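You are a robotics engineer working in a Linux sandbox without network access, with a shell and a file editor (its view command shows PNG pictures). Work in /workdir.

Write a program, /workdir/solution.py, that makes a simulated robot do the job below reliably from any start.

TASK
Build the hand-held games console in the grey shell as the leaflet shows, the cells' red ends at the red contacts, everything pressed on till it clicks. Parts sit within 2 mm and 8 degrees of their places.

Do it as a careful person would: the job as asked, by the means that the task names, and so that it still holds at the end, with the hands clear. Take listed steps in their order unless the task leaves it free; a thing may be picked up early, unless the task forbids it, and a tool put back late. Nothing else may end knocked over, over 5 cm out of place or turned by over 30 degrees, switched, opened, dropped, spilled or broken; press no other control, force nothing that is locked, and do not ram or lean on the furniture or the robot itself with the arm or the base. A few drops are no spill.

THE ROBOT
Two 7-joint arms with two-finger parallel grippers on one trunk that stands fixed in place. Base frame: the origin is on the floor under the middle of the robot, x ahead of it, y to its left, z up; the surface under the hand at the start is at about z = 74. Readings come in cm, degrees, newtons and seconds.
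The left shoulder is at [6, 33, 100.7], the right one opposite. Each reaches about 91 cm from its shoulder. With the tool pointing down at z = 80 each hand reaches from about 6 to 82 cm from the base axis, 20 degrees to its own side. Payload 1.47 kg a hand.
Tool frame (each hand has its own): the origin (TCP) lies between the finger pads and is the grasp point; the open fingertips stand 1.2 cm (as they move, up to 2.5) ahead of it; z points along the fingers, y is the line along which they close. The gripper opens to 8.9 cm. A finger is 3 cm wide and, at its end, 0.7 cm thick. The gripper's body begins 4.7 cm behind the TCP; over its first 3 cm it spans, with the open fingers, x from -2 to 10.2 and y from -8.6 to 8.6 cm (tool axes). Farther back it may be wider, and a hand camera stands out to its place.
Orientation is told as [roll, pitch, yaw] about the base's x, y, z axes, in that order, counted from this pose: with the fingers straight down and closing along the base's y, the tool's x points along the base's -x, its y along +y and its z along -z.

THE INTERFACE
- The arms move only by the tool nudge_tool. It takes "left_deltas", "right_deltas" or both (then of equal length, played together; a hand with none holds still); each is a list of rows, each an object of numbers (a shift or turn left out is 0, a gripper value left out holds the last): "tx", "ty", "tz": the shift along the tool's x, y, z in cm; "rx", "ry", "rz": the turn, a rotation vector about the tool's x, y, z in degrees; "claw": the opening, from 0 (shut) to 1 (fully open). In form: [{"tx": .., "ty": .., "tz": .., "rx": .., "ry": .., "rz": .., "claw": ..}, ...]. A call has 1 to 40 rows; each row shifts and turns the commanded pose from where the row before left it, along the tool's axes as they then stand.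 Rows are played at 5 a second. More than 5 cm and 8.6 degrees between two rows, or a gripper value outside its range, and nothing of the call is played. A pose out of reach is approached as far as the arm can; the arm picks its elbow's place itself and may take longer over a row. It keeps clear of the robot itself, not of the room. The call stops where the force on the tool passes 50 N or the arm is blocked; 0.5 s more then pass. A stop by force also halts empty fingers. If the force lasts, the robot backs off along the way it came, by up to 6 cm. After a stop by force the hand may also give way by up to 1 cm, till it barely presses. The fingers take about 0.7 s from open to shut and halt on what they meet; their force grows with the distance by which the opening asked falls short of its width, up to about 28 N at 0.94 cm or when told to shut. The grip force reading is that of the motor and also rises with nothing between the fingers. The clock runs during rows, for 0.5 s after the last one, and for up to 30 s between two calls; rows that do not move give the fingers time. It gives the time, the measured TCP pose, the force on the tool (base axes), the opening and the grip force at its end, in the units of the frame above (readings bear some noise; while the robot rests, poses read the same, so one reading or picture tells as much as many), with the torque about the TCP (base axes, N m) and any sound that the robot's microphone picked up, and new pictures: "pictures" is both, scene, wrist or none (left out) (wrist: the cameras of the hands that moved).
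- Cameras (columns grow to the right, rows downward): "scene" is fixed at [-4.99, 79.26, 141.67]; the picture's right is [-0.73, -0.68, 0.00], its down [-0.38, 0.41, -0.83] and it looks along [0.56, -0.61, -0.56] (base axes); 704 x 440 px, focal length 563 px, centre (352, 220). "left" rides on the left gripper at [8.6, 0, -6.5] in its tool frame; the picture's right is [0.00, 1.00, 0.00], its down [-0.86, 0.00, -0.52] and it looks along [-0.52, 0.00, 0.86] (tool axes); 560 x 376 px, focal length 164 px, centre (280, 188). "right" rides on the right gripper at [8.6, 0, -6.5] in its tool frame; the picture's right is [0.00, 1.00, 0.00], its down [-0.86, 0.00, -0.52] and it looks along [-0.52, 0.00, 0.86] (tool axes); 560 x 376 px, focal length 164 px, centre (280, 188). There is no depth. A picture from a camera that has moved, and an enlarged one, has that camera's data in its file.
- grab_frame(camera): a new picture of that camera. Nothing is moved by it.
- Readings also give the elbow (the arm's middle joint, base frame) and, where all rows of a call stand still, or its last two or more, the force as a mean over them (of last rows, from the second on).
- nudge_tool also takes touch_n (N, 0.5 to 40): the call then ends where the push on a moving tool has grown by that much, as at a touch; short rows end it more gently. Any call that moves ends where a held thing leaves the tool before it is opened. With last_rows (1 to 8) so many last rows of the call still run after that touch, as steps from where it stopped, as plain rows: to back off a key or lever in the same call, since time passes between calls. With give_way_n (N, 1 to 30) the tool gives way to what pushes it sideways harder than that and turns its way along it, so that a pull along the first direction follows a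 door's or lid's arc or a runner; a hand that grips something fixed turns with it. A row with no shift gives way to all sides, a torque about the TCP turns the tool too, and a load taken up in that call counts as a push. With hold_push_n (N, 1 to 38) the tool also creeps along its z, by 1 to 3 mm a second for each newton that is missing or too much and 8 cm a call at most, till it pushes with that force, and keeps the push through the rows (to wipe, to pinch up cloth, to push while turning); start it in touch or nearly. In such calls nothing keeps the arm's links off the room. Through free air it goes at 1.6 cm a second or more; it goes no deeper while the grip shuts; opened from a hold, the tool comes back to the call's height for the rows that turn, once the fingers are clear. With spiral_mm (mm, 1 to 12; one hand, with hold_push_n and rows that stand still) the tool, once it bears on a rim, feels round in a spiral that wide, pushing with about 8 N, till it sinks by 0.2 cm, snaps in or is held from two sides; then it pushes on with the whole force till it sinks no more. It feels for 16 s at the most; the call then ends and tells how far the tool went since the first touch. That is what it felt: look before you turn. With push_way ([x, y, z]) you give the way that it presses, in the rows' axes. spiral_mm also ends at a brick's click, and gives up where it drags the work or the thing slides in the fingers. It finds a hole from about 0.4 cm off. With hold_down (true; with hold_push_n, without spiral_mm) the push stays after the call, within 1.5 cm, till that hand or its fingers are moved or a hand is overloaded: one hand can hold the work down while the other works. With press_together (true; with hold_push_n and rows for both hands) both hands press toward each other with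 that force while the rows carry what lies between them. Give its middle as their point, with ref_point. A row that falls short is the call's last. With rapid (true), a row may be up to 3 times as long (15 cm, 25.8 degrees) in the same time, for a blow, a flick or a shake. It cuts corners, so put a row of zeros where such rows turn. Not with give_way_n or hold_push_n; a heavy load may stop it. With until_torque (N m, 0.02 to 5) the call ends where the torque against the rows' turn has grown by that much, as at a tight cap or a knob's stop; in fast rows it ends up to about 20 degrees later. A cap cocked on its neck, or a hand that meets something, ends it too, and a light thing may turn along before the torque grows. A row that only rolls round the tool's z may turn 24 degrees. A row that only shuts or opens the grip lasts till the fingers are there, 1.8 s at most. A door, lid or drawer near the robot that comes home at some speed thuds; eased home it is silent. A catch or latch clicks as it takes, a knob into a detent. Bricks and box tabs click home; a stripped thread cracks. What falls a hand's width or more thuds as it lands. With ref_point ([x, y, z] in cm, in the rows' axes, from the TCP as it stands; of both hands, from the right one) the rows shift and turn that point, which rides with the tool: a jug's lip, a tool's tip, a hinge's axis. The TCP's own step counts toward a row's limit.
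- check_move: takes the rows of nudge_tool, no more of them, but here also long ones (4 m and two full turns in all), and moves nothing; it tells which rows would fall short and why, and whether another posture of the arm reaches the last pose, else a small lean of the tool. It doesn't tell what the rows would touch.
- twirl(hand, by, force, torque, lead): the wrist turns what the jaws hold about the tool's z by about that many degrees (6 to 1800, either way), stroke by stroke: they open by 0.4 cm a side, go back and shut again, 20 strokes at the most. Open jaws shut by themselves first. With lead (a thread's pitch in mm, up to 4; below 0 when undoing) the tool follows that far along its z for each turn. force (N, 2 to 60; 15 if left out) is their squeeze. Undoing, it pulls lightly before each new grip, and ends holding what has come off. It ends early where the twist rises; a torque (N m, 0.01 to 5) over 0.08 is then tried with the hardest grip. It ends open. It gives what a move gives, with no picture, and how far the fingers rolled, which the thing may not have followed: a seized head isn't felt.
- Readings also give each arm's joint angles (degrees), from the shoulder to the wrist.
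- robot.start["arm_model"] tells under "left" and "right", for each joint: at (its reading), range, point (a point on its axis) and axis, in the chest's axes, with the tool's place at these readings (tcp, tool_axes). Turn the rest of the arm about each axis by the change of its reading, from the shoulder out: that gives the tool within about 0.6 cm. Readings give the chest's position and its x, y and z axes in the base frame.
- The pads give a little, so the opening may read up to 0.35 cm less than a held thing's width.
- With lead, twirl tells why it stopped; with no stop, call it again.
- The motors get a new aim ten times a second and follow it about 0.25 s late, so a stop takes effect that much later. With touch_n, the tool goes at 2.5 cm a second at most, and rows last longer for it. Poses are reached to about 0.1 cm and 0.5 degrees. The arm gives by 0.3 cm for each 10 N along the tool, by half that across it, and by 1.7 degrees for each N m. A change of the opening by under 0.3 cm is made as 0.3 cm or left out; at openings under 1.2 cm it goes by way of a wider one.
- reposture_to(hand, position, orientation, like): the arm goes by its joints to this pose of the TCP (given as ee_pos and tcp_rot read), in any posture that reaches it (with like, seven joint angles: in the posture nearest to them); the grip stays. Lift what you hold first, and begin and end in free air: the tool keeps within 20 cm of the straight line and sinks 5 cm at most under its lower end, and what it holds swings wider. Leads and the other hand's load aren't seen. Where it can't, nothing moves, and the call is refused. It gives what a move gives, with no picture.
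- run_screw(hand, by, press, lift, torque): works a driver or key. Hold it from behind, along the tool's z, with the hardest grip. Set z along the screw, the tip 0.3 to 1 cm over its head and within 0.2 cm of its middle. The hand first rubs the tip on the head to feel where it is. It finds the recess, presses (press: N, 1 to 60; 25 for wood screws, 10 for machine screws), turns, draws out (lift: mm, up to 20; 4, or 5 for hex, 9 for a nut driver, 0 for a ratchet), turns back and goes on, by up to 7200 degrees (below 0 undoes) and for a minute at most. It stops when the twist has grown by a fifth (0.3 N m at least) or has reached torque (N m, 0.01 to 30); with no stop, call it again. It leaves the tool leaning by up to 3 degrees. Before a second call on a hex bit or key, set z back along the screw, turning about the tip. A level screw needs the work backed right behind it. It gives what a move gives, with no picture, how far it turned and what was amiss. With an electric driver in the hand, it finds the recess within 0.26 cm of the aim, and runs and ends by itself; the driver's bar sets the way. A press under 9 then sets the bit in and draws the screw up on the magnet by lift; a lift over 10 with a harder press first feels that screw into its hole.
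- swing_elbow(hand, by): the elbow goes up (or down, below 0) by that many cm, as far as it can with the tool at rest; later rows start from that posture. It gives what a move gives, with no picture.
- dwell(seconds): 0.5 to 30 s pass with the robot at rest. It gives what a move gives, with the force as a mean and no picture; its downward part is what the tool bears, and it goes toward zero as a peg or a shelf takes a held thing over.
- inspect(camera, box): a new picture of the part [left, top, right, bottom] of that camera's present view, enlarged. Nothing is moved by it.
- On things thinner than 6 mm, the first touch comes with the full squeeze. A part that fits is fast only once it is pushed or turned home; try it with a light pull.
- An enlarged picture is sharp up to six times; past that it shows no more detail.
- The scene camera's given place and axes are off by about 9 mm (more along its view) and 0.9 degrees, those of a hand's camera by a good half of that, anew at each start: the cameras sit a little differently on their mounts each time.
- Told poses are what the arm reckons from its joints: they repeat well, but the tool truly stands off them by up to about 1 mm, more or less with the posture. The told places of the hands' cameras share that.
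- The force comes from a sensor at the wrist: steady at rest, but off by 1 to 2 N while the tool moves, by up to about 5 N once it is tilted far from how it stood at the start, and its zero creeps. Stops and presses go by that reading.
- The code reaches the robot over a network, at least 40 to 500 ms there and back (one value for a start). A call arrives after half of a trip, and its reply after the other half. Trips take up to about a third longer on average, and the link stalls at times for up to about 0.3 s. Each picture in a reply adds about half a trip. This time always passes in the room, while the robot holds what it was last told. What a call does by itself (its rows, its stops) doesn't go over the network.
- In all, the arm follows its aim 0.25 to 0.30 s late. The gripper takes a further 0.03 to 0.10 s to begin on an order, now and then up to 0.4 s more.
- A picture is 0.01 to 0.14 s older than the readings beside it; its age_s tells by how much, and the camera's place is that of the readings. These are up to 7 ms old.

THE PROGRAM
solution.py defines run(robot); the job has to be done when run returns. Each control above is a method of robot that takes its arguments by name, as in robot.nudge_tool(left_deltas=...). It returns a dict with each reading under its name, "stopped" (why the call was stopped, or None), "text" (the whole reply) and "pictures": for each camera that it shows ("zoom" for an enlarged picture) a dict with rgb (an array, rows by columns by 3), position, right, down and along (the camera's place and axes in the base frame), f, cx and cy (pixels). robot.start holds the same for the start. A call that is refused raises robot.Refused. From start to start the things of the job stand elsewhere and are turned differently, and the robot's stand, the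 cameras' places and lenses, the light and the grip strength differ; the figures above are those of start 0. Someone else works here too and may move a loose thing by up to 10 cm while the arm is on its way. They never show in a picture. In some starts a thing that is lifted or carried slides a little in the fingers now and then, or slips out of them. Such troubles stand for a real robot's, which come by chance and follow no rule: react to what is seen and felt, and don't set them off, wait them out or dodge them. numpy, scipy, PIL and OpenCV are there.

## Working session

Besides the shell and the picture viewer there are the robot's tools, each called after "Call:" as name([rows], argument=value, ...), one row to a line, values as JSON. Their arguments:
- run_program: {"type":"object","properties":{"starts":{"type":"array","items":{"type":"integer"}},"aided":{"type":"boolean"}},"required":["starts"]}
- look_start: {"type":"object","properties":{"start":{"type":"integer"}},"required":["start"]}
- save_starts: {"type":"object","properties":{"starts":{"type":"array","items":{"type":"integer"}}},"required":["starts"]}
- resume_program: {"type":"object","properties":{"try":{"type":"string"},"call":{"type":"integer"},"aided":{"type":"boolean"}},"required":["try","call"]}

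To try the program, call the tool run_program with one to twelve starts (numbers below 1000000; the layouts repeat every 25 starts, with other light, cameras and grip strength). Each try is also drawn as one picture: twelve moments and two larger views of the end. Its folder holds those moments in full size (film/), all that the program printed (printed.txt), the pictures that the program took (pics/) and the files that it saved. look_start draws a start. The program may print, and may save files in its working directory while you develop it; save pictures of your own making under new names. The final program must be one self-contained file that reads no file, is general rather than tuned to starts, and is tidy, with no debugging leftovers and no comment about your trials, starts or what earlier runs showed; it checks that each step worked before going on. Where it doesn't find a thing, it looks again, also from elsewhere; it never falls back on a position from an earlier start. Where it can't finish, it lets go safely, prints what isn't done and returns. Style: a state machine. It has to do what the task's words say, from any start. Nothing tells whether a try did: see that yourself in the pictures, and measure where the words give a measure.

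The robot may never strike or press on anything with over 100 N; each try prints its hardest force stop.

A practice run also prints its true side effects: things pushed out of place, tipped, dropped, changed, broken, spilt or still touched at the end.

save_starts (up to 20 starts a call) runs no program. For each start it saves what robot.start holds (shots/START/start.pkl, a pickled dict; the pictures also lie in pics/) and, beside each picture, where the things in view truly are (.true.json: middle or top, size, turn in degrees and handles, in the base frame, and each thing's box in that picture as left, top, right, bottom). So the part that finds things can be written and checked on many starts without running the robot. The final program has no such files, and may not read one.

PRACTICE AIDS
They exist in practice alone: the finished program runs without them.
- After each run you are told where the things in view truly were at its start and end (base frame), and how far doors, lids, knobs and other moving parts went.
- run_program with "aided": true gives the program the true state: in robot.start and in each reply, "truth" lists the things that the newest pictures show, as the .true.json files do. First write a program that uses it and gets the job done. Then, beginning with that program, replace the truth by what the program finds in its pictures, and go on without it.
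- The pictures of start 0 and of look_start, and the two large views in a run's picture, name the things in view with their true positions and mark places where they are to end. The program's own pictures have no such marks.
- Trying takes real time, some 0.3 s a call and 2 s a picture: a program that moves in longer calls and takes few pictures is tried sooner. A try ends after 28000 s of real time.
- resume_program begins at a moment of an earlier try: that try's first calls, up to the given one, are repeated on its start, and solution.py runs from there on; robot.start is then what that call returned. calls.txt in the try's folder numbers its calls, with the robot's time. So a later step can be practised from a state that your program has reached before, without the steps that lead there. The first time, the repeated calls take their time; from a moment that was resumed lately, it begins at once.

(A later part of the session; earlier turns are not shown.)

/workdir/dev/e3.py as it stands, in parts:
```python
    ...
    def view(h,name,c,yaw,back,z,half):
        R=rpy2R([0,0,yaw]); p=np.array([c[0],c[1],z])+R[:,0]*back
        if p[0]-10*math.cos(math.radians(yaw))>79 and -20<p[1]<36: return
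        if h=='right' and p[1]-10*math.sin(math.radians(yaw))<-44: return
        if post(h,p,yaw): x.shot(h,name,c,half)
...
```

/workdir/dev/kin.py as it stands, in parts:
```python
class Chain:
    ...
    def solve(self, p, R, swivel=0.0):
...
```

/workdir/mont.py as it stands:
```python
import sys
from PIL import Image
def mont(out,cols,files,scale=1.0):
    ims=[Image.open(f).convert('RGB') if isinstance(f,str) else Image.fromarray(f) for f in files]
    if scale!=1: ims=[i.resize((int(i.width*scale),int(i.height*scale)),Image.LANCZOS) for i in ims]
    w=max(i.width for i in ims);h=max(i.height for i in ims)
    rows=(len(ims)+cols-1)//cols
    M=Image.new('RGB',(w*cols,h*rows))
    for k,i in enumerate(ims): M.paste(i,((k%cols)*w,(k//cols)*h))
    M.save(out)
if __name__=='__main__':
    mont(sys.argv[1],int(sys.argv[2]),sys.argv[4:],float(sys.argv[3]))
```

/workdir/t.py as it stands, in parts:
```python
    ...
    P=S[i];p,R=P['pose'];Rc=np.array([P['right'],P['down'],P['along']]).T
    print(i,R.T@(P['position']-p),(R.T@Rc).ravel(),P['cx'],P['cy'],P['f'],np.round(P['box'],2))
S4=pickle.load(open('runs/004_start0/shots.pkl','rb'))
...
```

View /workdir/v/a.png

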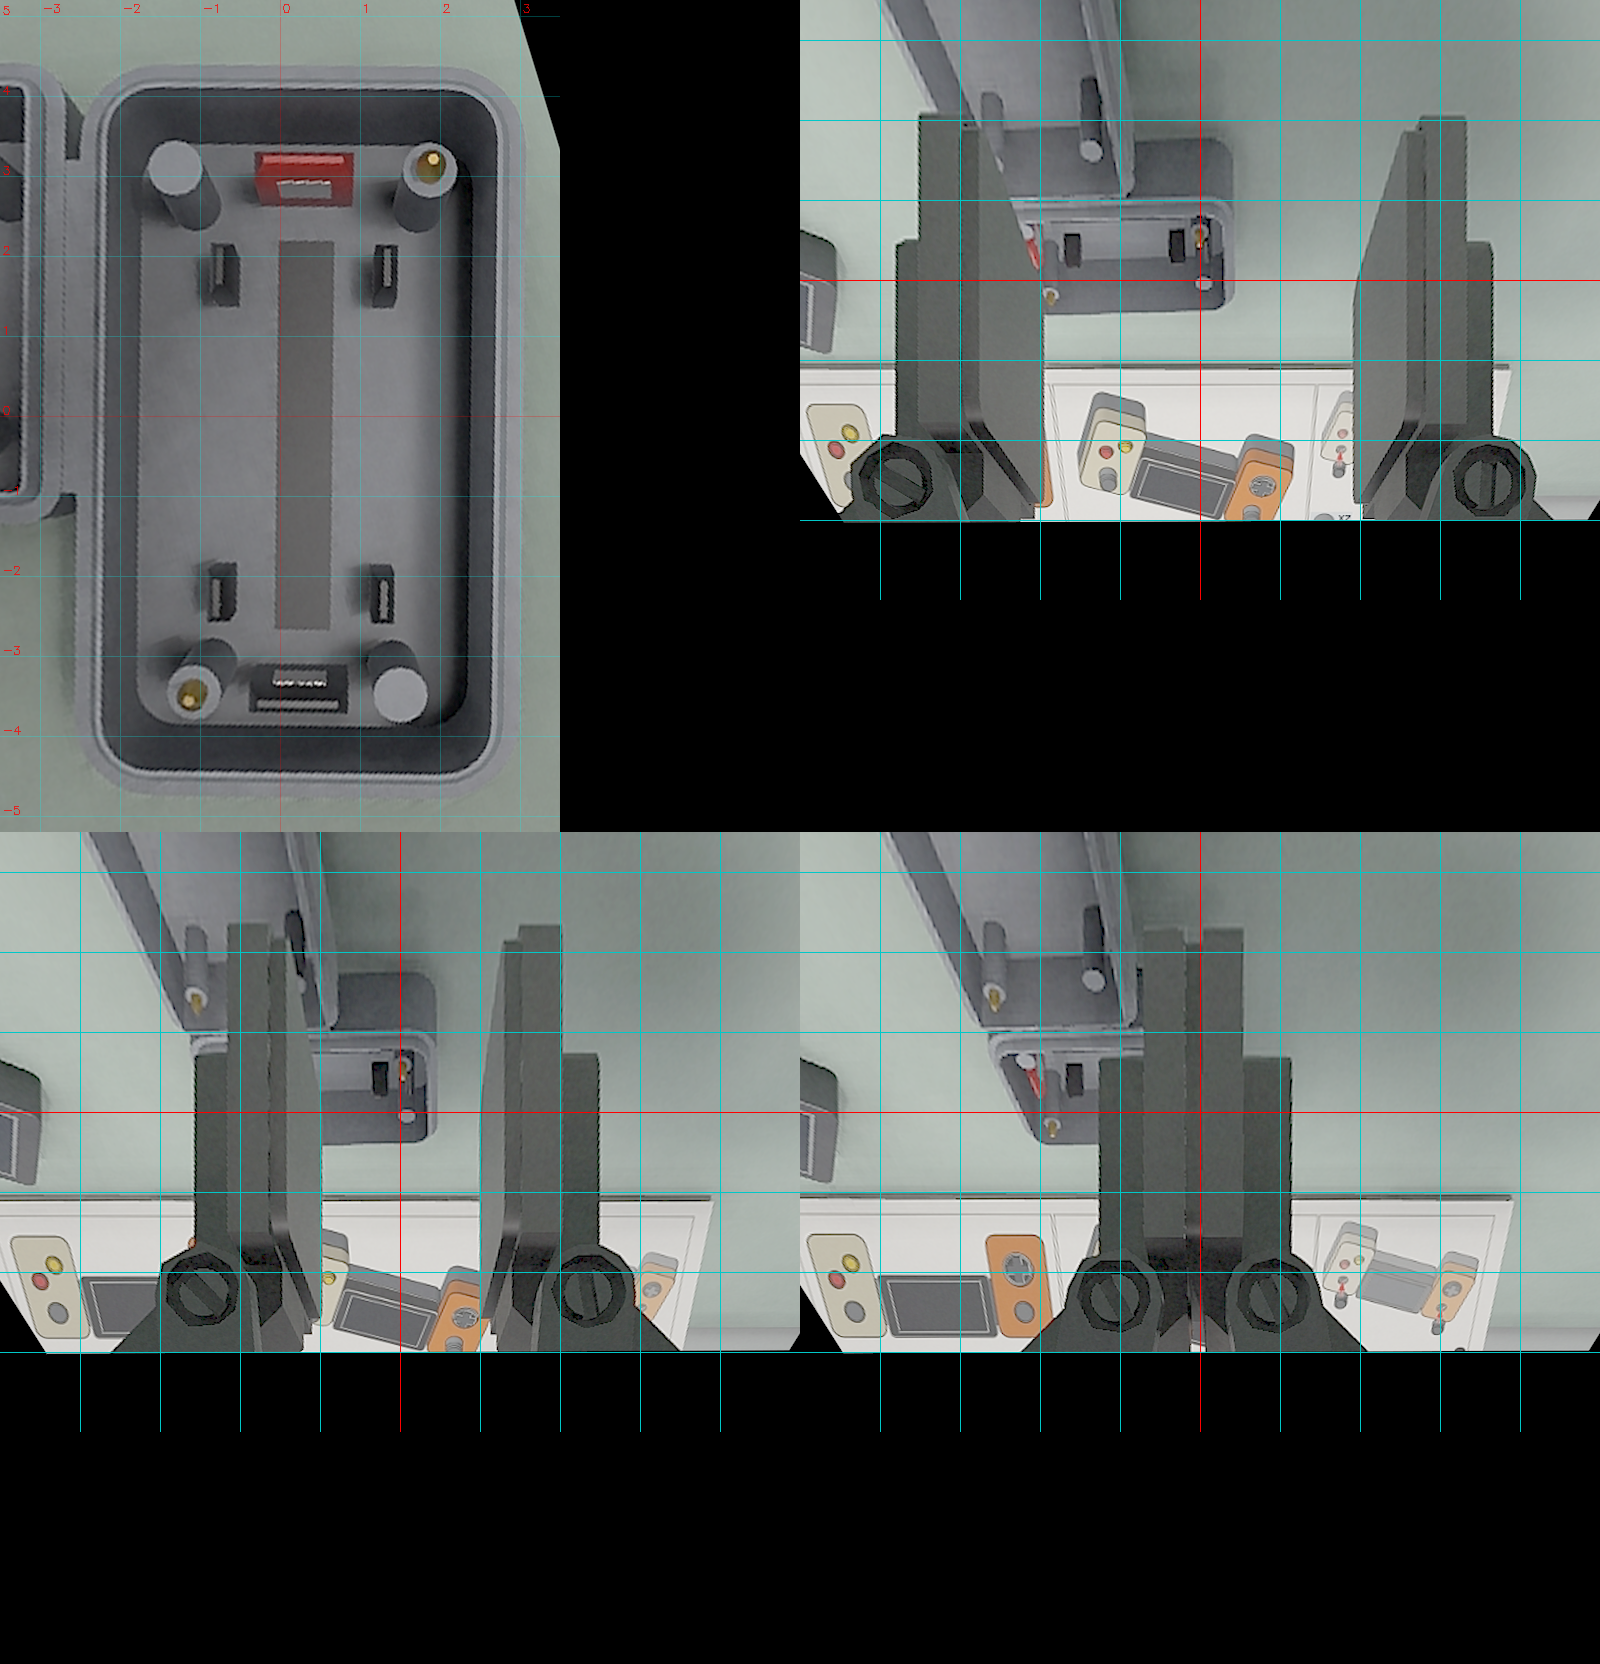

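```bash
cd /workdir; mkdir -p src; cat > src/10_geom.py <<'E'


# ---------------------------------------------------------------- geometry

def frame(at=(0, 0, 0), turn=None):
    T = np.eye(4)
    T[:3, 3] = at
    if turn is not None:
        T[:3, :3] = turn
    return T


def spin(axis, degrees):
    return frame(turn=Rot.from_euler(axis, degrees, degrees=True).as_matrix())


def shift(x=0.0, y=0.0, z=0.0):
    return frame((x, y, z))


def twist(d):
    return frame(d[:3], Rot.from_rotvec(d[3:]).as_matrix())


def carry(T, points):
    return np.asarray(points, float) @ T[:3, :3].T + T[:3, 3]


def heading(v):
    return math.degrees(math.atan2(v[1], v[0]))


def angle_between(A, B):
    return math.degrees(Rot.from_matrix(A[:3, :3].T @ B[:3, :3]).magnitude())


def wrap(degrees):
    return (degrees + 180) % 360 - 180
E
cat > src/00_head.py <<'E'
"""Builds the hand-held games console in its grey shell, in the leaflet's order."""
import itertools
import math
from collections import namedtuple

import cv2
import numpy as np
from numpy.linalg import inv, norm
from scipy import ndimage
from scipy.spatial.transform import Rotation as Rot
E
cat > src/20_body.py <<'E'


# ---------------------------------------------------------------- solid models

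# An upright prism with rounded corners. wall > 0 makes it hollow. Letters in edges name the
# lines that show: t(op rim), b(ottom rim), s(ides), i(nner top rim).
Prism = namedtuple("Prism", "x y hx hy r z0 z1 edges wall", defaults=("ts", 0.0))
FACETS = np.array([(math.cos(a), math.sin(a)) for a in np.arange(8) * math.pi / 8])
CORNERS = np.array([(1, 1), (-1, 1), (-1, -1), (1, -1)])


def rod(x, y, r, z0, z1, edges="ts"):
    return Prism(x, y, r, r, r, z0, z1, edges)


def outline(hx, hy, r, step):
    """Points round a rounded rectangle, and the outward normals there."""
    points, normals = [], []
    centres = CORNERS * (hx - r, hy - r)
    for k in range(4):
        n = int(max(r * math.pi / 2 / step, 4)) if r > 0.14 else 0
        for a in (k + (np.arange(n) + 0.5) / max(n, 1)) * math.pi / 2:
            normals.append((math.cos(a), math.sin(a)))
            points.append(centres[k] + r * np.array(normals[-1]))
        side = np.round((-math.sin(k * math.pi / 2), math.cos(k * math.pi / 2)))
        run = centres[(k + 1) % 4] - centres[k]
        n = math.ceil(norm(run) / step - 0.01)
        for t in (np.arange(n) + 0.5) / max(n, 1):
            normals.append(side)
            points.append(centres[k] + r * side + t * run)
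    return np.array(points), np.array(normals)


class Body:
    """Prisms that give edge points for fitting and that hide what lies behind them."""

    def __init__(self, prisms, step=0.3):
        self.prisms, self.step = prisms, step
        rims = []
        for k, p in enumerate(prisms):
            for letter, z, inset in (("t", p.z1, 0), ("b", p.z0, 0), ("i", p.z1, p.wall)):
                if letter in p.edges:
                    xy, n = outline(p.hx - inset, p.hy - inset, max(p.r - inset, 0), step)
                    one = np.ones(len(xy))
                    rims.append(np.c_[xy + (p.x, p.y), z * one, -n[:, 1], n[:, 0], 0 * one, k * one, ord(letter) * one])
        self.rims = np.vstack(rims) if rims else np.zeros((0, 8))
        s = np.array([p[:7] + (p.wall,) for p in prisms if p.z1 - p.z0 > 0.03])
        mid = np.c_[s[:, :2] @ FACETS.T, (s[:, 5] + s[:, 6]) / 2]
        core = (s[:, 2:4] - s[:, 4:5]) @ np.abs(FACETS.T)
        self.hollow = s[:, 7] > 0
        self.outer = mid, np.c_[core + 0.97 * s[:, 4:5] - 0.015, (s[:, 6] - s[:, 5]) / 2 - 0.01]
        cavity = np.c_[core + s[:, 4:5] - s[:, 7:8] + 0.015, np.full(len(s), 99.0)]
        self.inner = mid[self.hollow], cavity[self.hollow]

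    def edges(self, eye):
        """Edge points and their tangents, with the sides as they stand out for this eye."""
        rows = [self.rims]
        for k, p in enumerate(self.prisms):
            if "s" not in p.edges:
                continue
            n = max(2, int((p.z1 - p.z0) / self.step * (2 if p.r == p.hx else 1)))
            z = p.z0 + (np.arange(n) + 0.5) / n * (p.z1 - p.z0)
            for corner, side in itertools.product(CORNERS, (1, -1)):
                centre = corner * (p.hx - p.r, p.hy - p.r) + (p.x, p.y)
                v = eye[:2] - centre
                if norm(v) > p.r + 0.3:
                    a = math.atan2(v[1], v[0]) + side * math.acos(p.r / norm(v))
                    c, s = math.cos(a), math.sin(a)
                    if c * corner[0] > 0 and s * corner[1] > 0:
                        rows.append([(centre[0] + p.r * c, centre[1] + p.r * s, h, 0, 0, 1, k, 0) for h in z])
        return np.vstack(rows)

    def hides(self, points, eye):
        start = np.c_[points[:, :2] @ FACETS.T, points[:, 2]].astype("f")
        ray = np.r_[FACETS @ eye[:2], eye[2]].astype("f") - start
        rate = 1 / np.where(np.abs(ray) < 1e-6, 1e-6, ray)[:, None]

        def span(mid, half):
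            t, w = (mid.astype("f") - start[:, None]) * rate, half.astype("f") * np.abs(rate)
            return (t - w).max(2).clip(0, None), (t + w).min(2).clip(None, 1)

        enter, leave = span(*self.outer)
        hit = enter < leave
        if self.hollow.any():
            a, b = span(*self.inner)
            hit[:, self.hollow] &= (enter[:, self.hollow] < a) | (leave[:, self.hollow] > b)
        return hit.any(1)
E
cat > src/40_fit.py <<'E'


# ---------------------------------------------------------------- pictures and edge fitting

class View:
    """A picture with its camera pose (axes: right, down, along)."""

    def __init__(self, picture, correction=np.eye(4)):
        axes = np.array([picture["right"], picture["down"], picture["along"]]).T
        self.told = frame(picture["position"], Rot.from_matrix(axes).as_matrix())
        self.pose = self.told @ correction
        self.f, self.centre = picture["f"], np.array([picture["cx"], picture["cy"]]) - 0.5
        self.rgb = picture["rgb"]
        self.size = np.array(self.rgb.shape[1::-1])
        r, g, b = np.log(cv2.GaussianBlur(self.rgb.astype("f"), (0, 0), 0.8) + 12).transpose(2, 0, 1)
        self.tones = np.dstack([(r + g + b) / 3, 2.5 * (g - r), 2.5 * (g - b)])
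        self.grain = max(float(np.median(norm(self.tones[2::3, 2::3] - self.tones[2::3, :-2:3], axis=2))) / 2, 0.004)
        self.blinds = []

    def project(self, points):
        v = (points - self.pose[:3, 3]) @ self.pose[:3, :3]
        return v[..., :2] / np.maximum(v[..., 2:], 0.1) * self.f + self.centre, v[..., 2]

    def shows(self, points, blinds=(), margin=3):
        uv, depth = self.project(points)
        ok = (depth > 1) & (uv > margin).all(1) & (uv < self.size - 1 - margin).all(1)
        for body, pose in [*self.blinds, *blinds]:
            if ok.any():
                back = inv(pose)
                ok[ok] = ~body.hides(carry(back, points[ok]), carry(back, self.pose[:3, 3]))
        return ok


class Edges:
    """How strong an edge the picture has across each visible edge point of a body."""

    def __init__(self, view, body, pose, reach, blinds=()):
        rows = body.edges(carry(inv(pose), view.pose[:3, 3]))
        points = carry(pose, rows[:, :3])
        ok = view.shows(points, [(body, pose), *blinds])
        self.rows, self.points = rows[ok], points[ok]
        self.count = len(self.points)
        if not self.count:
            return
        self.uv, depth = view.project(self.points)
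        along = view.project(self.points + 0.01 * self.rows[:, 3:6] @ pose[:3, :3].T)[0] - self.uv
        along /= norm(along, axis=1)[:, None] + 1e-9
        self.normal = along[:, ::-1] * (1, -1)
        slope = np.c_[self.normal * view.f, -(self.normal * (self.uv - view.centre)).sum(1)] / depth[:, None]
        self.slope = slope @ view.pose[:3, :3].T
        self.scale = float(np.median(norm(self.slope, axis=1)))
        self.half = int(np.clip(reach * self.scale, 5, 120))
        line = self.uv[:, None] + np.arange(-self.half - 2, self.half + 3)[:, None] * self.normal[:, None]
        profile = 0
        for side in (-3, -1.5, 0, 1.5, 3):
            at = (line + side * min(1, self.scale / 25) * along[:, None]).astype("f")
            profile = profile + cv2.remap(view.tones, at, None, cv2.INTER_LINEAR, borderMode=cv2.BORDER_REPLICATE) / 5
        rise = norm(profile[:, 2:] - profile[:, :-2], axis=2) / 2
        a, b, c = rise[:, :-2], rise[:, 1:-1], rise[:, 2:]
        self.strength = (b >= a) * (b > c) * b ** 2 / (b ** 2 + (2.5 * view.grain) ** 2)
        self.strength *= np.sqrt(b / (ndimage.maximum_filter1d(b, 9, axis=1) + 1e-9))
        self.strength[b < 1.3 * view.grain] = 0
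        self.offset = np.arange(-self.half, self.half + 1) + (a - c) / np.minimum(2 * (a - 2 * b + c), -1e-9)

    def jacobian(self, pivot):
        """Pixels that each point moves across its edge for a small twist in the pivot's axes."""
        axes = pivot[:3, :3]
        return np.c_[self.slope @ axes, np.cross(self.points - pivot[:3, 3], self.slope) @ axes]

    def match(self, moved, width):
        """Offset and weight of the likeliest edge for each point, once it has moved so far."""
        weight = self.strength * np.exp(-0.5 * ((self.offset - moved[:, None]) / width) ** 2)
        pick = np.arange(self.count), weight.argmax(1)
        return self.offset[pick], weight[pick]

    def search(self, jacobian, spans):
        """The twist on a grid within the spans that brings most points onto edges."""
        every = max(1, self.count // 260)
        jacobian = jacobian[::every]
        travel = spans * np.sqrt((jacobian ** 2).mean(0))
        pitch = 2.0
        while np.prod(2 * np.round(travel / pitch) + 1) > 16000:
            pitch *= 1.15
        grid = np.array(list(itertools.product(*[np.arange(-n, n + 1) * s / max(n, 1)
                                                 for s, n in zip(spans, np.round(travel / pitch))])), "f")
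        k = np.arange(-int(2 * pitch), int(2 * pitch) + 1)
        near = ndimage.grey_dilation(self.strength[::every], structure=-0.5 * (k[None] / pitch) ** 2, mode="constant")
        near = np.pad(near - 0.7 * near.mean(1, keepdims=True), ((0, 0), (1, 1))).astype("f")
        index = (grid @ jacobian.T.astype("f") + self.half + 1.5).astype(np.int32).clip(0, near.shape[1] - 1)
        score = near.ravel()[index + np.arange(len(near), dtype=np.int32) * near.shape[1]].mean(1)
        return grid[score.argmax()].astype(float), pitch


def settle(terms, stiffness, bias, widths):
    """Robust least squares over (edges, jacobian) terms, held toward bias by the stiffness."""
    step = np.zeros(len(stiffness))
    for width in widths:
        A, b = np.diag(stiffness), stiffness * bias
        for edges, jacobian in terms:
            offset, weight = edges.match(jacobian @ step, width)
            A, b = A + (jacobian.T * weight) @ jacobian, b + jacobian.T @ (weight * offset)
        step = np.linalg.solve(A, b)
    return step


Fit = namedtuple("Fit", "pose score count")


def fit(view, body, pose, pivot, spans, slack, blinds=()):
    """Moves the body onto the picture's edges, in the pivot's axes (cm and degrees).

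    It is searched for within the spans; slack tells how far each way of moving is plausible.
    """
    units = np.array([1, 1, 1, *[math.pi / 180] * 3])
    spans, stiffness = np.array(spans) * units, 4 / (np.array(slack) * units + 1e-6) ** 2
    edges = Edges(view, body, pose, 1.3 * norm(spans[:3]) + 4 * norm(spans[3:]), blinds)
    if edges.count < 10:
        return Fit(pose, 0.0, edges.count)
    total, pitch = edges.search(edges.jacobian(pivot), spans)
    for widths in ((pitch, pitch, 2.0, 1.5), (1.5, 1.2, 1.0, 1.0), ()):
        here = pivot @ twist(total)
        moved = here @ inv(pivot) @ pose
        edges = Edges(view, body, moved, 3 * pitch / edges.scale, blinds)
        if edges.count < 10:
            return Fit(pose, 0.0, edges.count)
        jacobian = edges.jacobian(frame(here[:3, 3], pivot[:3, :3]))
        total = total + settle([(edges, jacobian)], stiffness, -total, widths)
    return Fit(moved, float(edges.match(np.zeros(edges.count), 1.2)[1].mean()), edges.count)
E
cat > dev/m0.py <<'E'
def shell():
    P=[]
    for s in (1,-1):
        x=8.5*s
        P+=[Prism(x,0,2.8,4.6,1.0,0,2.1,'tbs',0.36),Prism(x,0,2.58,4.38,.78,2.1,2.4,'ti',0.14)]
        P+=[rod(x+a,b,.35,.2,2.3) for a,b in ((1.6,3.3),(-1.6,3.3),(1.3,-3.3),(-1.3,-3.3))]
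        P+=[Prism(x,0,.4,2.85,0,.22,.22,'t')]
    P+=[Prism(0,1.7,5.5,2.9,.5,0,2.1,'tb',.36),Prism(0,1.7,5.28,2.68,.28,2.1,2.4,'ti',.14)]
    P+=[rod(a,b,.35,.2,2.3) for a,b in ((4.2,3.4),(-4.2,3.4),(3.9,0),(-3.9,0))]
    return P
def hole(x,y,r,z): return rod(x,y,r,z,z,'t')
def key(s,sw):
    return [Prism(0,0,2.2,3.9,.4,0,.16,'tb'),hole(1.6*s,3.3,.21,.16),hole(-1.3*s,-3.3,.21,.16),
      Prism(2.05,1.5,.15,1.1,0,.16,1.0,'tbs'),Prism(-2.05,1.5,.15,1.1,0,.16,1.0,'tbs'),Prism(0,2.2,.8,.8,0,.16,1.2,'tbs'),hole(0,2.2,.57,1.22),rod(0,2.2,.25,1.5,2.55,'s'),rod(0,2.2,.15,2.6,2.7,'t')]+[Prism(x,y,.55,.55,0,.16,.5,'tb') for x,y in sw]
M=dict(shell=shell(),
 white=key(-1,[(0,-1.6)])+[Prism(0,-1.6,.25,.25,0,.5,1.0,'s')],purple=key(1,[(.9,-.7),(-.9,-2.1)])+[rod(.9,-.7,.25,.5,1.,'s'),rod(-.9,-2.1,.25,.5,1.,'s'),rod(.9,-.7,.16,1.0,1.1,'t'),rod(-.9,-2.1,.16,1.0,1.1,'t')],
 main=[Prism(0,0,4.8,2.3,.4,0,.16,'tb'),hole(-4.2,1.7,.21,.16),hole(3.9,-1.7,.21,.16),Prism(0,1.3,1.8,.42,0,.16,.7,'tbs'),Prism(-.42,-1.3,1.4,.42,0,.16,.7,'tbs'),Prism(3.15,.8,.72,.66,0,.16,.85,'tb'),Prism(3.15,-.8,.72,.66,0,.16,.85,'tb')],
 module=[Prism(0,0,2,1.8,.2,.5,.66,'tb'),Prism(.45,0,1.1,1.1,0,.66,1.3,'ts'),Prism(-1.38,0,.4,.65,0,.66,.76,'t'),Prism(0,1.3,1.6,.2,0,0,.5,'b'),Prism(-.42,-1.3,1.2,.2,0,0,.5,'b')],
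 orange=[Prism(0,0,2.8,4.6,1,0,1.9,'tbs'),hole(0,2.2,.76,1.9),hole(0,-1.6,1.48,1.9)],
 cream=[Prism(0,0,2.8,4.6,1,0,1.9,'tbs'),hole(0,2.2,.76,1.9),hole(.9,-.7,.76,1.9),hole(-.9,-2.1,.76,1.9)],
 screen=[Prism(0,0,5.5,2.9,.5,0,1.9,'tbs'),Prism(0,0,4.65,2.4,0,1.9,1.9,'t'),Prism(0,0,4.5,2.25,0,1.9,1.9,'t')],
 pad=[rod(0,0,1.6,0,.6,'tbs'),rod(0,0,1.35,.6,1.6),Prism(0,0,1.15,.4,0,1.7,1.9,'t'),Prism(0,0,.4,1.15,0,1.7,1.9,'t')],
 cap=[rod(0,0,1,0,.1,'b'),rod(0,0,1,.8,1.48,'tbs'),rod(0,0,.85,1.48,1.6,'t')],
 button=[rod(0,0,.8,0,.65,'tbs'),rod(0,0,.66,.65,1.7),rod(0,0,.48,1.7,1.9,'t')],
 cell=[rod(0,0,.92,-3.25,2.35,'tbs'),rod(0,0,.92,2.35,3.25,'ts')],
 rest=[Prism(0,0,4.2,2.8,0,0,.35,'tb')])
E
cat > dims.py <<'E'
import pickle,sys,time
for f in ('src/00_head.py','src/10_geom.py','src/20_body.py','src/40_fit.py','dev/m0.py'): exec(open(f).read())
from mont import mont
np.set_printoptions(precision=3,suppress=True,linewidth=150)
S=pickle.load(open('runs/006_start0/shots.pkl','rb')); C=pickle.load(open('cal006.pkl','rb'))
lying=shift(z=.69)@spin('y',97)@shift(z=-.95)
OBJ=[('shell',range(0,13),62.2,6.1,-177),('white',range(13,18),55.3,18.8,46),('main',range(18,23),67.1,35.7,126),('pad',range(23,28),66.6,48.5,-106),('orange',range(28,33),51.8,52.1,19),('rest',range(33,38),53.8,37,-90),('cell',range(38,43),38.4,40.5,14),('cap',range(43,48),36,3.3,0),('button',range(48,53),46.5,-9.5,127),
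 ('purple',range(53,58),41.7,-28.9,150),('module',range(58,63),61,-20.4,-119),('button',range(63,68),58.5,-28.2,-147),('cream',range(68,72),69.3,-33.7,134),('screen',range(72,74),71.8,-12.1,-125)]
REST={'cell':shift(z=.92)@spin('y',90),'button':lying}
G=(255*(np.arange(256)/255)**0.6).astype('u1')
def draw(v,e):
    im=np.ascontiguousarray(G[v.rgb]); o,w=e.match(np.zeros(e.count),1.5)
    for p,k in zip(e.uv,w): cv2.circle(im,tuple((p*16).astype(int)),20,(0,255,0) if k>.4 else (255,0,255),-1,cv2.LINE_AA,4)
    return im
if __name__=='__main__':
  ims={};poses={}
  for n,idx,x,y,yaw in OBJ:
    B=Body(M[n],.2); best=None
    for dy in (range(0,360,20) if n=='button' else (0,180) if n=='cell' else (0,)):
        T=shift(x,y,74)@spin('z',yaw+dy)@REST.get(n,np.eye(4)); i=idx[0]
        f=fit(View(S[i],twist(C[S[i]['hand']])),B,T,shift(x,y,74),(.6,.6,0,0,0,10 if n=='button' else 3),(1,1,0,0,0,10))
        if best is None or f.score>best.score: best=f
    for i in idx:
        v=View(S[i],twist(C[S[i]['hand']])); t=time.time()
        f=fit(v,B,best.pose,shift(x,y,74),(.6,.6,0,0,0,3),(1,1,.3,0,0,10))
        print(n,i,f.pose[:3,3],'%.1f'%heading(f.pose[:3,2 if n in REST else 0]),'%.2f'%f.score,f.count,'%.2fs'%(time.time()-t),'%.4f'%v.grain)
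        ims[i]=draw(v,Edges(v,B,f.pose,.1)); poses[i]=f.pose
  pickle.dump(poses,open('poses006.pkl','wb'))
  mont('v/a.png',4,[ims[i] for i in (0,1,6,10,14,15,19,20,24,25,29,34,39,44,49,50,54,59,60,72)],.85)
E
python3 dims.py
```

```text
shell 0 [61.938  6.175 73.992] -177.6 0.70 962 0.09s 0.0085
shell 1 [62.005  6.035 74.158] -177.6 0.62 1053 0.08s 0.0116
shell 2 [62.031  6.03  74.102] -177.7 0.61 1020 0.09s 0.0099
shell 3 [62.001  5.939 74.063] -177.9 0.60 1085 0.09s 0.0106
shell 4 [62.044  6.054 74.126] -177.7 0.60 1153 0.09s 0.0118
shell 5 [62.013  6.026 73.982] -177.7 0.62 1127 0.09s 0.0088
shell 6 [61.996  6.028 73.98 ] -177.6 0.58 1419 0.11s 0.0133
shell 7 [62.013  6.061 74.101] -177.6 0.67 1000 0.09s 0.0096
shell 8 [62.021  6.084 73.976] -177.7 0.65 1091 0.09s 0.0091
shell 9 [62.018  6.059 74.057] -177.7 0.59 1103 0.08s 0.0096
shell 10 [62.003  5.956 73.949] -177.6 0.50 836 0.08s 0.0110
shell 11 [62.014  6.109 74.112] -177.6 0.54 917 0.09s 0.0120
shell 12 [62.088  6.043 74.071] -177.7 0.57 767 0.08s 0.0135
white 13 [54.9   18.696 73.888] 45.5 0.73 416 0.04s 0.0048
white 14 [55.101 18.758 73.907] 45.5 0.71 407 0.03s 0.0074
white 15 [55.038 18.738 73.963] 45.5 0.75 398 0.03s 0.0079
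white 16 [55.059 18.681 73.979] 45.6 0.76 401 0.03s 0.0062
white 17 [55.048 18.701 73.982] 45.6 0.74 412 0.03s 0.0078
main 18 [66.872 35.555 73.965] 125.6 0.83 421 0.03s 0.0063
main 19 [66.904 35.672 73.833] 125.7 0.76 424 0.03s 0.0082
main 20 [66.829 35.571 73.944] 125.4 0.78 469 0.03s 0.0079
main 21 [66.831 35.548 73.965] 125.3 0.77 461 0.03s 0.0066
main 22 [66.89  35.533 73.938] 125.5 0.82 468 0.03s 0.0081
pad 23 [66.362 48.399 73.925] -106.7 0.69 162 0.03s 0.0058
pad 24 [66.503 48.427 73.82 ] -106.5 0.66 186 0.02s 0.0095
pad 25 [66.362 48.405 73.917] -106.5 0.63 186 0.02s 0.0071
pad 26 [66.418 48.298 73.903] -106.4 0.67 185 0.02s 0.0055
pad 27 [66.453 48.367 73.919] -106.5 0.62 187 0.02s 0.0080
orange 28 [51.651 51.919 73.97 ] 18.3 0.80 163 0.01s 0.0072
orange 29 [51.686 52.217 73.827] 18.7 0.79 286 0.02s 0.0101
orange 30 [51.588 51.927 73.86 ] 18.4 0.81 284 0.02s 0.0113
orange 31 [51.665 51.923 73.945] 18.6 0.76 285 0.02s 0.0093
orange 32 [51.725 51.969 73.886] 18.4 0.69 284 0.02s 0.0102
rest 33 [53.577 36.877 73.982] -90.2 0.97 112 0.01s 0.0048
rest 34 [53.689 36.892 73.937] -90.3 0.78 210 0.01s 0.0071
rest 35 [53.596 36.841 74.005] -90.4 0.83 210 0.02s 0.0072
rest 36 [53.564 36.845 73.984] -90.2 0.82 210 0.01s 0.0058
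rest 37 [53.596 36.871 74.   ] -90.2 0.79 210 0.01s 0.0072
cell 38 [38.382 40.457 74.681] 13.8 0.76 174 0.02s 0.0058
cell 39 [38.22  40.457 74.859] 13.5 0.72 186 0.02s 0.0097
cell 40 [37.978 40.434 74.758] 13.8 0.80 186 0.02s 0.0103
cell 41 [38.223 40.399 74.931] 13.7 0.80 186 0.02s 0.0083
cell 42 [38.204 40.412 74.938] 14.0 0.75 186 0.02s 0.0105
cap 43 [35.813  3.296 73.683] 0.0 0.56 60 0.01s 0.0051
cap 44 [36.008  3.273 73.804] 0.0 0.46 98 0.01s 0.0069
cap 45 [35.702  3.73  73.565] -0.1 0.56 96 0.01s 0.0091
cap 46 [35.28   3.146 73.567] 0.1 0.63 98 0.01s 0.0072
cap 47 [35.846  3.16  73.85 ] 0.1 0.41 96 0.01s 0.0088
button 48 [ 46.911 -10.278  74.615] 127.1 0.62 92 0.02s 0.0048
button 49 [ 47.05  -10.325  74.603] 126.5 0.84 94 0.01s 0.0079
button 50 [ 46.857 -10.069  74.554] 126.4 0.81 79 0.01s 0.0091
button 51 [ 46.676 -10.312  74.672] 126.3 0.79 87 0.01s 0.0062
button 52 [ 46.941 -10.503  74.589] 126.5 0.80 94 0.01s 0.0087
purple 53 [ 41.608 -28.981  74.091] 150.3 0.69 495 0.04s 0.0049
purple 54 [ 41.655 -28.922  74.029] 150.4 0.68 515 0.04s 0.0069
purple 55 [ 41.707 -28.95   74.053] 150.4 0.70 509 0.04s 0.0065
purple 56 [ 41.643 -29.031  74.051] 150.4 0.67 519 0.04s 0.0048
purple 57 [ 41.564 -29.021  74.028] 150.1 0.70 511 0.04s 0.0061
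module 58 [ 60.863 -20.441  74.106] -118.7 0.66 158 0.03s 0.0052
module 59 [ 60.941 -20.36   74.13 ] -118.3 0.70 201 0.02s 0.0077
module 60 [ 61.084 -20.403  74.15 ] -118.7 0.78 188 0.02s 0.0069
module 61 [ 60.898 -20.457  74.032] -118.5 0.53 216 0.02s 0.0042
module 62 [ 60.85  -20.519  74.111] -118.6 0.77 192 0.02s 0.0066
button 63 [ 59.052 -27.687  74.679] -147.1 0.71 92 0.02s 0.0040
button 64 [ 59.38  -27.803  74.762] -146.5 0.80 91 0.01s 0.0076
button 65 [ 59.093 -27.787  74.566] -147.3 0.75 78 0.01s 0.0051
button 66 [ 59.116 -27.616  74.705] -147.0 0.77 91 0.01s 0.0040
button 67 [ 59.301 -27.606  74.636] -146.8 0.75 93 0.01s 0.0057
cream 68 [ 69.177 -33.695  74.018] 134.1 0.76 180 0.02s 0.0040
cream 69 [ 69.366 -33.593  74.078] 134.1 0.70 264 0.02s 0.0064
cream 70 [ 69.358 -33.707  74.081] 134.1 0.79 242 0.02s 0.0057
cream 71 [ 69.176 -33.789  74.051] 134.2 0.80 243 0.02s 0.0053
screen 72 [ 71.847 -12.107  74.03 ] -123.8 0.86 517 0.03s 0.0084
screen 73 [ 71.739 -12.134  74.024] -124.0 0.84 480 0.03s 0.0075
```

View /workdir/v/a.png

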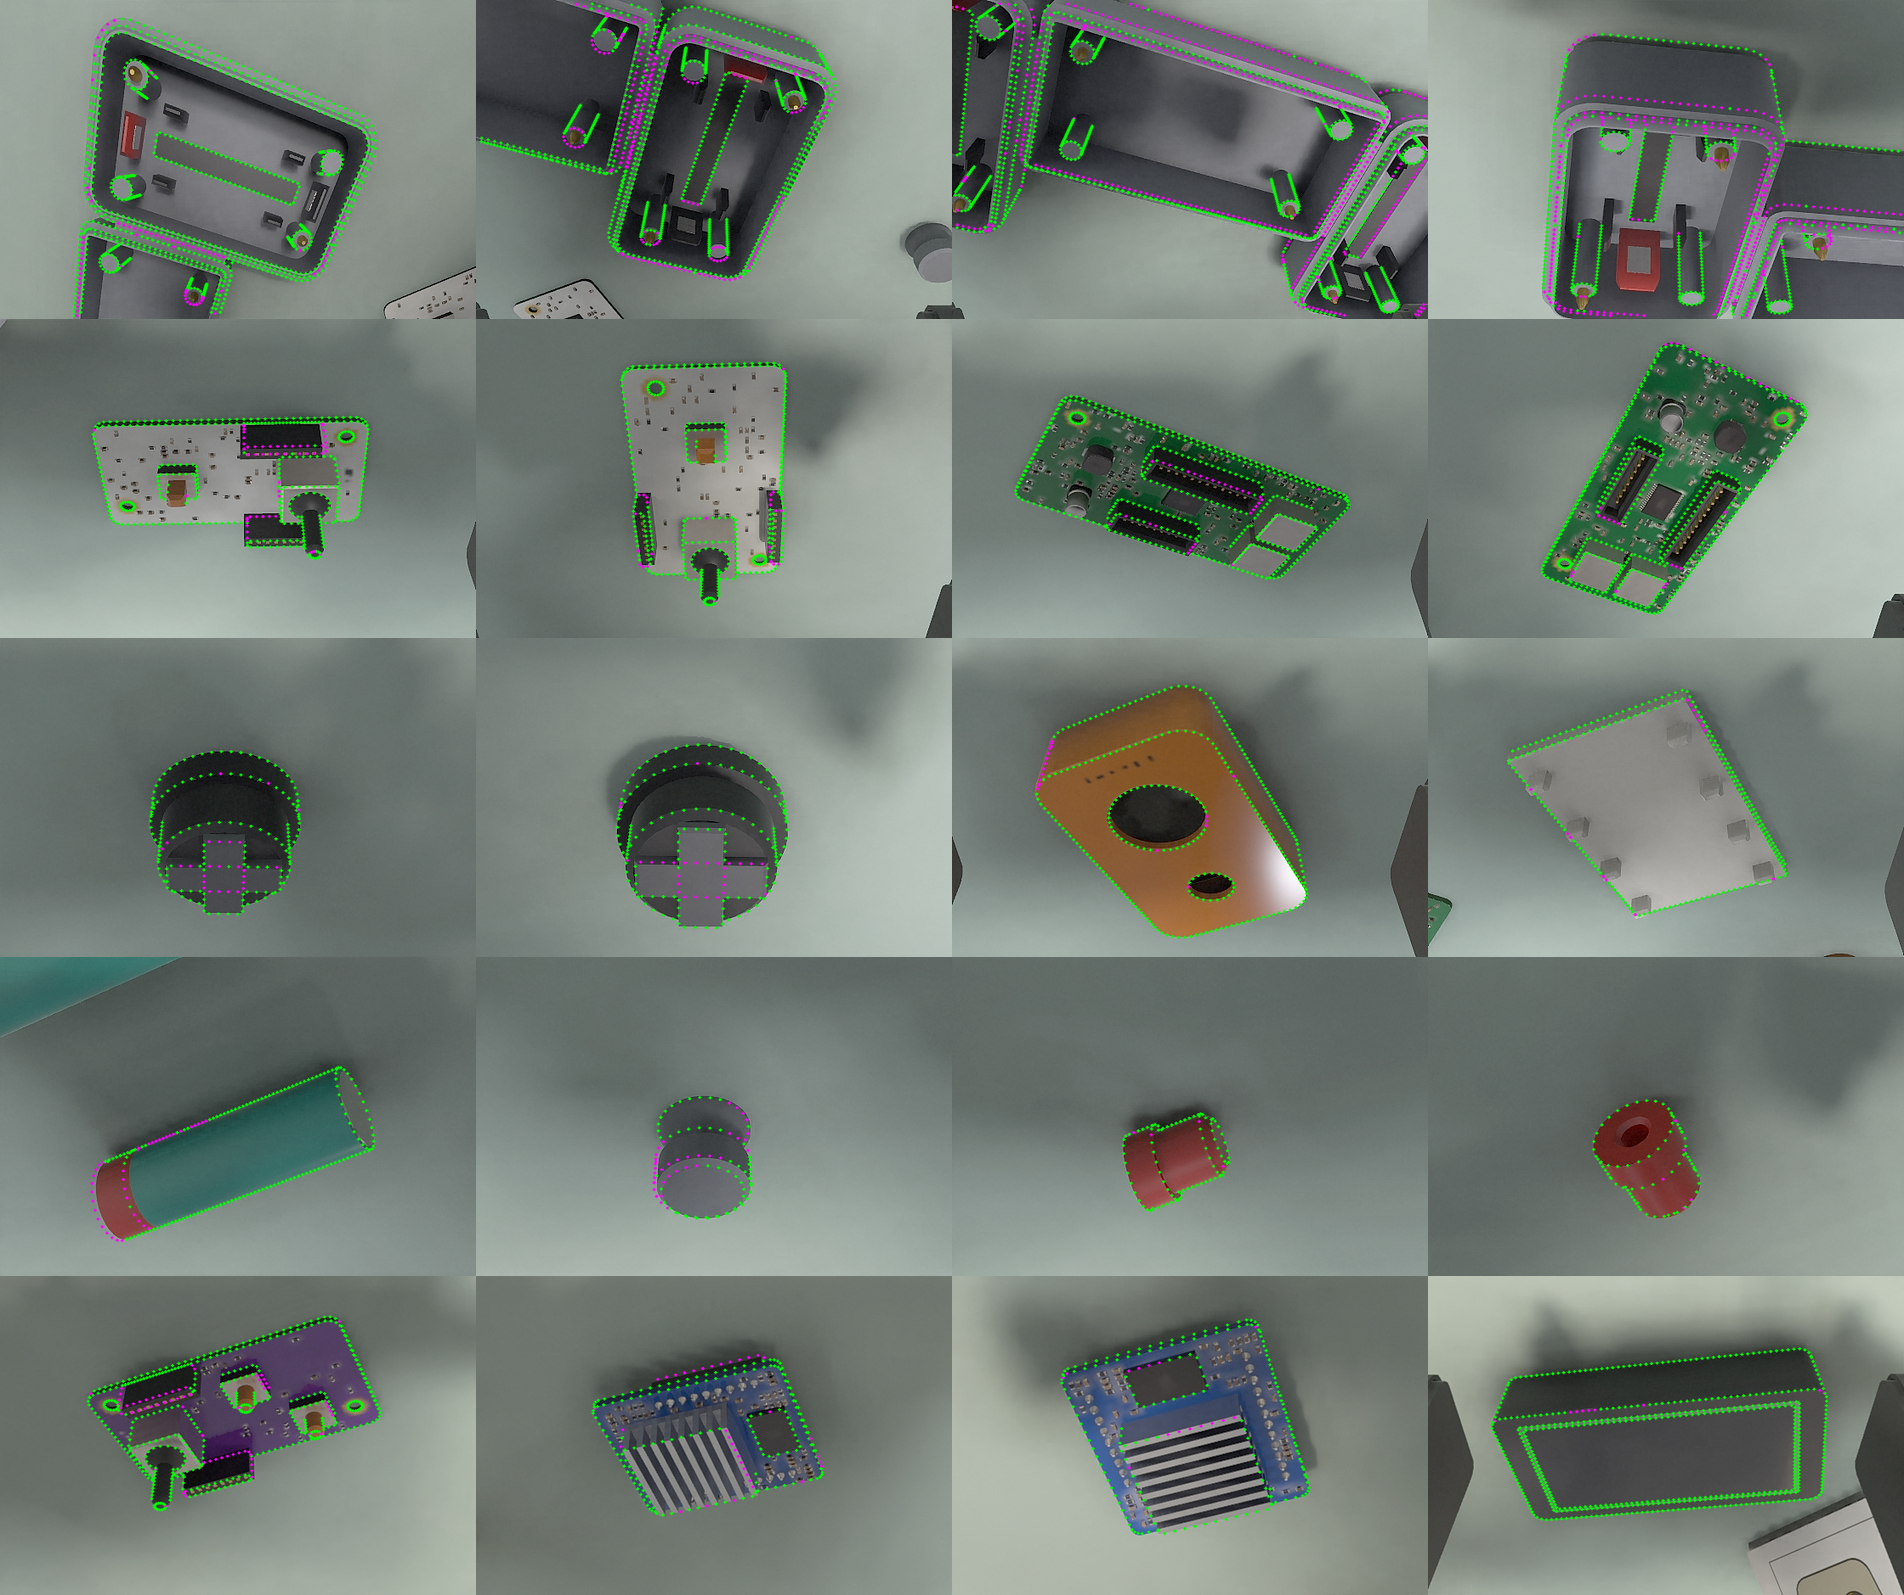

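```bash
cd /workdir; cat > dims2.py <<'E'
from dims import *
from scipy.optimize import least_squares
poses=pickle.load(open('poses006.pkl','rb'))
V={i:View(S[i],twist(C[S[i]['hand']])) for i in range(74)}
def dimjac(e,P,pose):
    J=np.zeros((e.count,len(P),7)); g=e.slope@pose[:3,:3]
    for j,(row,s) in enumerate(zip(e.rows,g)):
        k=int(row[6]); p=P[k]; L=int(row[7]); d=row[:2]-(p.x,p.y)
        if L: n=np.array([row[4],-row[3]])
        else:
            n=d-np.sign(d)*(p.hx-p.r,p.hy-p.r); n=n/(norm(n)+1e-9)
        J[j,k,0],J[j,k,1]=s[0],s[1]
        if L==ord('i'): J[j,k,6]=-s[:2]@n
        if p.r==p.hx==p.hy: J[j,k,2]=s[:2]@n
        else:
            J[j,k,2]=s[0]*np.sign(d[0]); J[j,k,3]=s[1]*np.sign(d[1])
        if L==ord('b'): J[j,k,4]=s[2]
        elif L: J[j,k,5]=s[2]
    return J.reshape(e.count,-1)
def refine(n,idx,fixed,rounds=(4,3,2,1.5,1.2,1)):
    P=list(M[n])
    for w in rounds:
        B=Body(P,.15); nd=7*len(P); N=nd+6*len(idx); terms=[];piv=[]
        for k,i in enumerate(idx):
            e=Edges(V[i],B,poses[i],.25); J=np.zeros((e.count,N)); J[:,:nd]=dimjac(e,P,poses[i])
            pv=frame(poses[i][:3,3]); piv.append(pv); J[:,nd+6*k:nd+6*k+6]=e.jacobian(pv); terms.append((e,J))
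        st=np.r_[np.full(nd,1/.1**2),np.tile([1,1,1/.05**2]+[1/.001**2]*2+[100],len(idx))]
        st[nd+2::6]=1/.02**2 if n in('cap','button','pad','cell') else 1
        for k,c in fixed:
            for a in c: st[7*k+'xyXYbtw'.index(a)]=1e9
        d=settle(terms,st,np.zeros(N),(w,w))
        for k,p in enumerate(P):
            a=d[7*k:7*k+7]; c=p.r==p.hx==p.hy
            P[k]=p._replace(x=p.x+a[0],y=p.y+a[1],hx=p.hx+a[2],hy=p.hy+(a[2] if c else a[3]),r=p.r+(a[2] if c else 0),z0=p.z0+(a[5] if p.z0==p.z1 else a[4]),z1=p.z1+a[5],wall=p.wall+a[6])
        for k,i in enumerate(idx): poses[i]=piv[k]@twist(d[nd+6*k:nd+6*k+6])@inv(piv[k])@poses[i]
    print(n,np.round([e.match(np.zeros(e.count),1.2)[1].mean() for e,_ in terms],2),'z',np.round([poses[i][2,3] for i in idx],2))
    for p in P: print('   ',' '.join('%.2f'%v for v in p[:7]),p.edges,'%.2f'%p.wall if p.wall else '')
    M[n]=P
if __name__=='__main__':
  # hand-eye from the rich models
  CF=[]
  for n,idx,*_ in OBJ:
    if n in('shell','white','main','orange','rest','purple','cream','screen'):
        B=Body(M[n],.2)
        for i in idx:
            f=fit(V[i],B,poses[i],frame(poses[i][:3,3]),(.1,.1,.1,0,0,0),(1,1,1,2,2,2)); CF.append((n,i,inv(V[i].pose)@f.pose))
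  MOUNT=frame((8.6,0,-6.5),Rot.from_matrix(np.array([[0,1,0],[-.857,0,-.515],[-.515,0,.857]]).T).as_matrix())
  for h in('left','right'):
   for src in('cam','tcp'):
    D=[(n,V[i].told if src=='cam' else frame(*S[i]['pose'])@MOUNT,T,i) for n,i,T in CF if S[i]['hand']==h]
    names=sorted({d[0] for d in D})
    def res(x):
        W=[A@twist(x)@T for n,A,T,i in D]; r=[]
        for n in names:
            w=[a for a,d in zip(W,D) if d[0]==n]; m=np.mean([a[:3,3] for a in w],0); m[2]=74
            r+=[np.r_[a[:3,3]-m,8*a[:2,2]] for a in w]
        return np.ravel(r)
    r=least_squares(res,C[h],loss='soft_l1',f_scale=.05)
    print(h,src,r.x[:3],np.degrees(r.x[3:]),r.fun.reshape(-1,5).std(0))
    print('   ',{n:np.round(np.mean([(A@twist(r.x)@T)[:3,3] for m,A,T,i in D if m==n],0),2).tolist() for n in names})
    if src=='cam': C[h]=r.x
  pickle.dump(C,open('cal006.pkl','wb'))
E
python3 dims2.py
```

```text
left cam [ 0.251 -0.768  0.306] [ 0.146 -0.052 -0.295] [0.037 0.045 0.084 0.044 0.042]
    {'main': [66.86, 35.56, 73.96], 'orange': [51.67, 51.97, 73.93], 'rest': [53.61, 36.85, 74.01], 'shell': [62.01, 6.05, 74.09], 'white': [55.02, 18.7, 73.97]}
left tcp [ 0.248 -0.796  0.317] [ 0.036 -0.048 -0.324] [0.027 0.038 0.084 0.045 0.042]
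    {'main': [66.99, 35.66, 73.96], 'orange': [51.79, 52.05, 73.91], 'rest': [53.74, 36.96, 74.01], 'shell': [62.14, 6.14, 74.09], 'white': [55.17, 18.8, 73.98]}
right cam [-0.033  0.014  0.458] [0.044 0.214 0.066] [0.033 0.03  0.03  0.028 0.041]
    {'cream': [69.28, -33.73, 74.0], 'purple': [41.65, -28.99, 74.0], 'screen': [71.81, -12.18, 74.0]}
right tcp [-0.008 -0.003  0.437] [-0.096  0.158  0.145] [0.033 0.026 0.023 0.028 0.041]
    {'cream': [69.33, -33.73, 74.0], 'purple': [41.7, -28.95, 74.0], 'screen': [71.86, -12.14, 74.0]}
```

```bash
cd /workdir; cat > t.py <<'E'
from dims2 import *
MOUNT=frame((8.6,0,-6.5),Rot.from_matrix(np.array([[0,1,0],[-.857,0,-.515],[-.515,0,.857]]).T).as_matrix())
for h in('left','right'):
    I=[i for i in range(74) if S[i]['hand']==h]
    def res(x):
        r=[]
        for i in I:
            D=V[i].told@inv(frame(*S[i]['pose'])@MOUNT@twist(x[:6])); 
            A=frame(*S[i]['pose'])@MOUNT@twist(x[:6])
            r.append(np.r_[V[i].told[:3,3]-A[:3,3]-x[6:9],10*(Rot.from_matrix(D[:3,:3]).as_rotvec()-x[9:12])])
        return np.ravel(r)
    r=least_squares(res,np.zeros(12)); print(h,r.x[:3],np.degrees(r.x[3:6]),r.x[6:9],np.degrees(r.x[9:]),r.fun.reshape(-1,6).std(0))
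    print(r.fun.reshape(-1,6)[:21,:3].T)
for s in range(12):
    d=pickle.load(open(f'shots/{s}/start.pkl','rb'))
    print([ (d['pictures'][h]['position']-(frame(d[h+'_ee_pos'],Rot.from_euler('xyz',d[h+'_tcp_rot'],degrees=True).as_matrix()@np.diag([-1,1,-1]))@MOUNT)[:3,3]) for h in('left','right')])
E
python3 t.py
```

```text
left [ 0.    -0.477  0.738] [-0.135 -0.591  0.987] [-0.107 -0.082  0.853] [-0.037  0.084  1.154] [0.02  0.018 0.02  0.005 0.006 0.007]
[[-0.017  0.012  0.023 -0.     0.003 -0.005 -0.01   0.004 -0.015 -0.022 -0.002 -0.007  0.03  -0.058  0.003 -0.026  0.01  -0.023  0.028 -0.008  0.004]
 [ 0.02   0.013  0.038 -0.008  0.005  0.014  0.014  0.031  0.009  0.003 -0.012  0.    -0.004 -0.05   0.011  0.017 -0.02   0.011 -0.011  0.018  0.009]
 [-0.024  0.011  0.001  0.006  0.006  0.001 -0.004 -0.009 -0.014  0.016  0.006  0.001 -0.004 -0.054  0.001  0.006 -0.004  0.006 -0.029 -0.034  0.021]]
right [-0.003  0.093 -0.217] [-0.148  2.593 -4.259] [-0.03  -0.018 -0.227] [-0.043  0.083 -4.961] [0.021 0.022 0.023 0.007 0.007 0.006]
[[-0.006 -0.01   0.002  0.004  0.    -0.002  0.036  0.014  0.003 -0.024 -0.051  0.004  0.027 -0.008 -0.014  0.041  0.019 -0.033 -0.015  0.008  0.006]
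 [ 0.017 -0.026  0.006  0.006 -0.019  0.016 -0.032  0.01  -0.002  0.038 -0.031 -0.049  0.004 -0.002 -0.003  0.033  0.025  0.023 -0.002 -0.005 -0.007]
 [ 0.048 -0.022  0.028 -0.032 -0.012 -0.027 -0.022  0.013  0.028 -0.012 -0.007  0.018 -0.032 -0.012 -0.017 -0.017  0.033  0.003  0.003  0.018  0.018]]
[array([-0.151, -0.1  , -0.035]), array([-0.06, -0.05,  0.02])]
[array([-0.13, -0.18, -0.02]), array([-0.06, -0.01,  0.05])]
[array([ 0.16, -0.02, -0.01]), array([0.03, 0.02, 0.03])]
[array([-0.149, -0.105, -0.015]), array([-0.099, -0.009,  0.035])]
[array([ 0.081, -0.13 , -0.015]), array([ 0.009, -0.01 ,  0.025])]
[array([ 0.05 ,  0.155, -0.04 ]), array([-0.03,  0.01,  0.04])]
[array([-0.2 ,  0.03, -0.02]), array([-0.06,  0.01,  0.  ])]
[array([ 0.08 ,  0.085, -0.02 ]), array([-0.001, -0.01 , -0.005])]
[array([ 0.051, -0.105, -0.025]), array([-0.02 , -0.035,  0.01 ])]
[array([ 0.051,  0.16 , -0.005]), array([ 0.01,  0.04, -0.01])]
[array([ 0.15 ,  0.051, -0.02 ]), array([0.019, 0.015, 0.005])]
[array([-0.146,  0.044, -0.025]), array([-0.041, -0.005,  0.005])]
```

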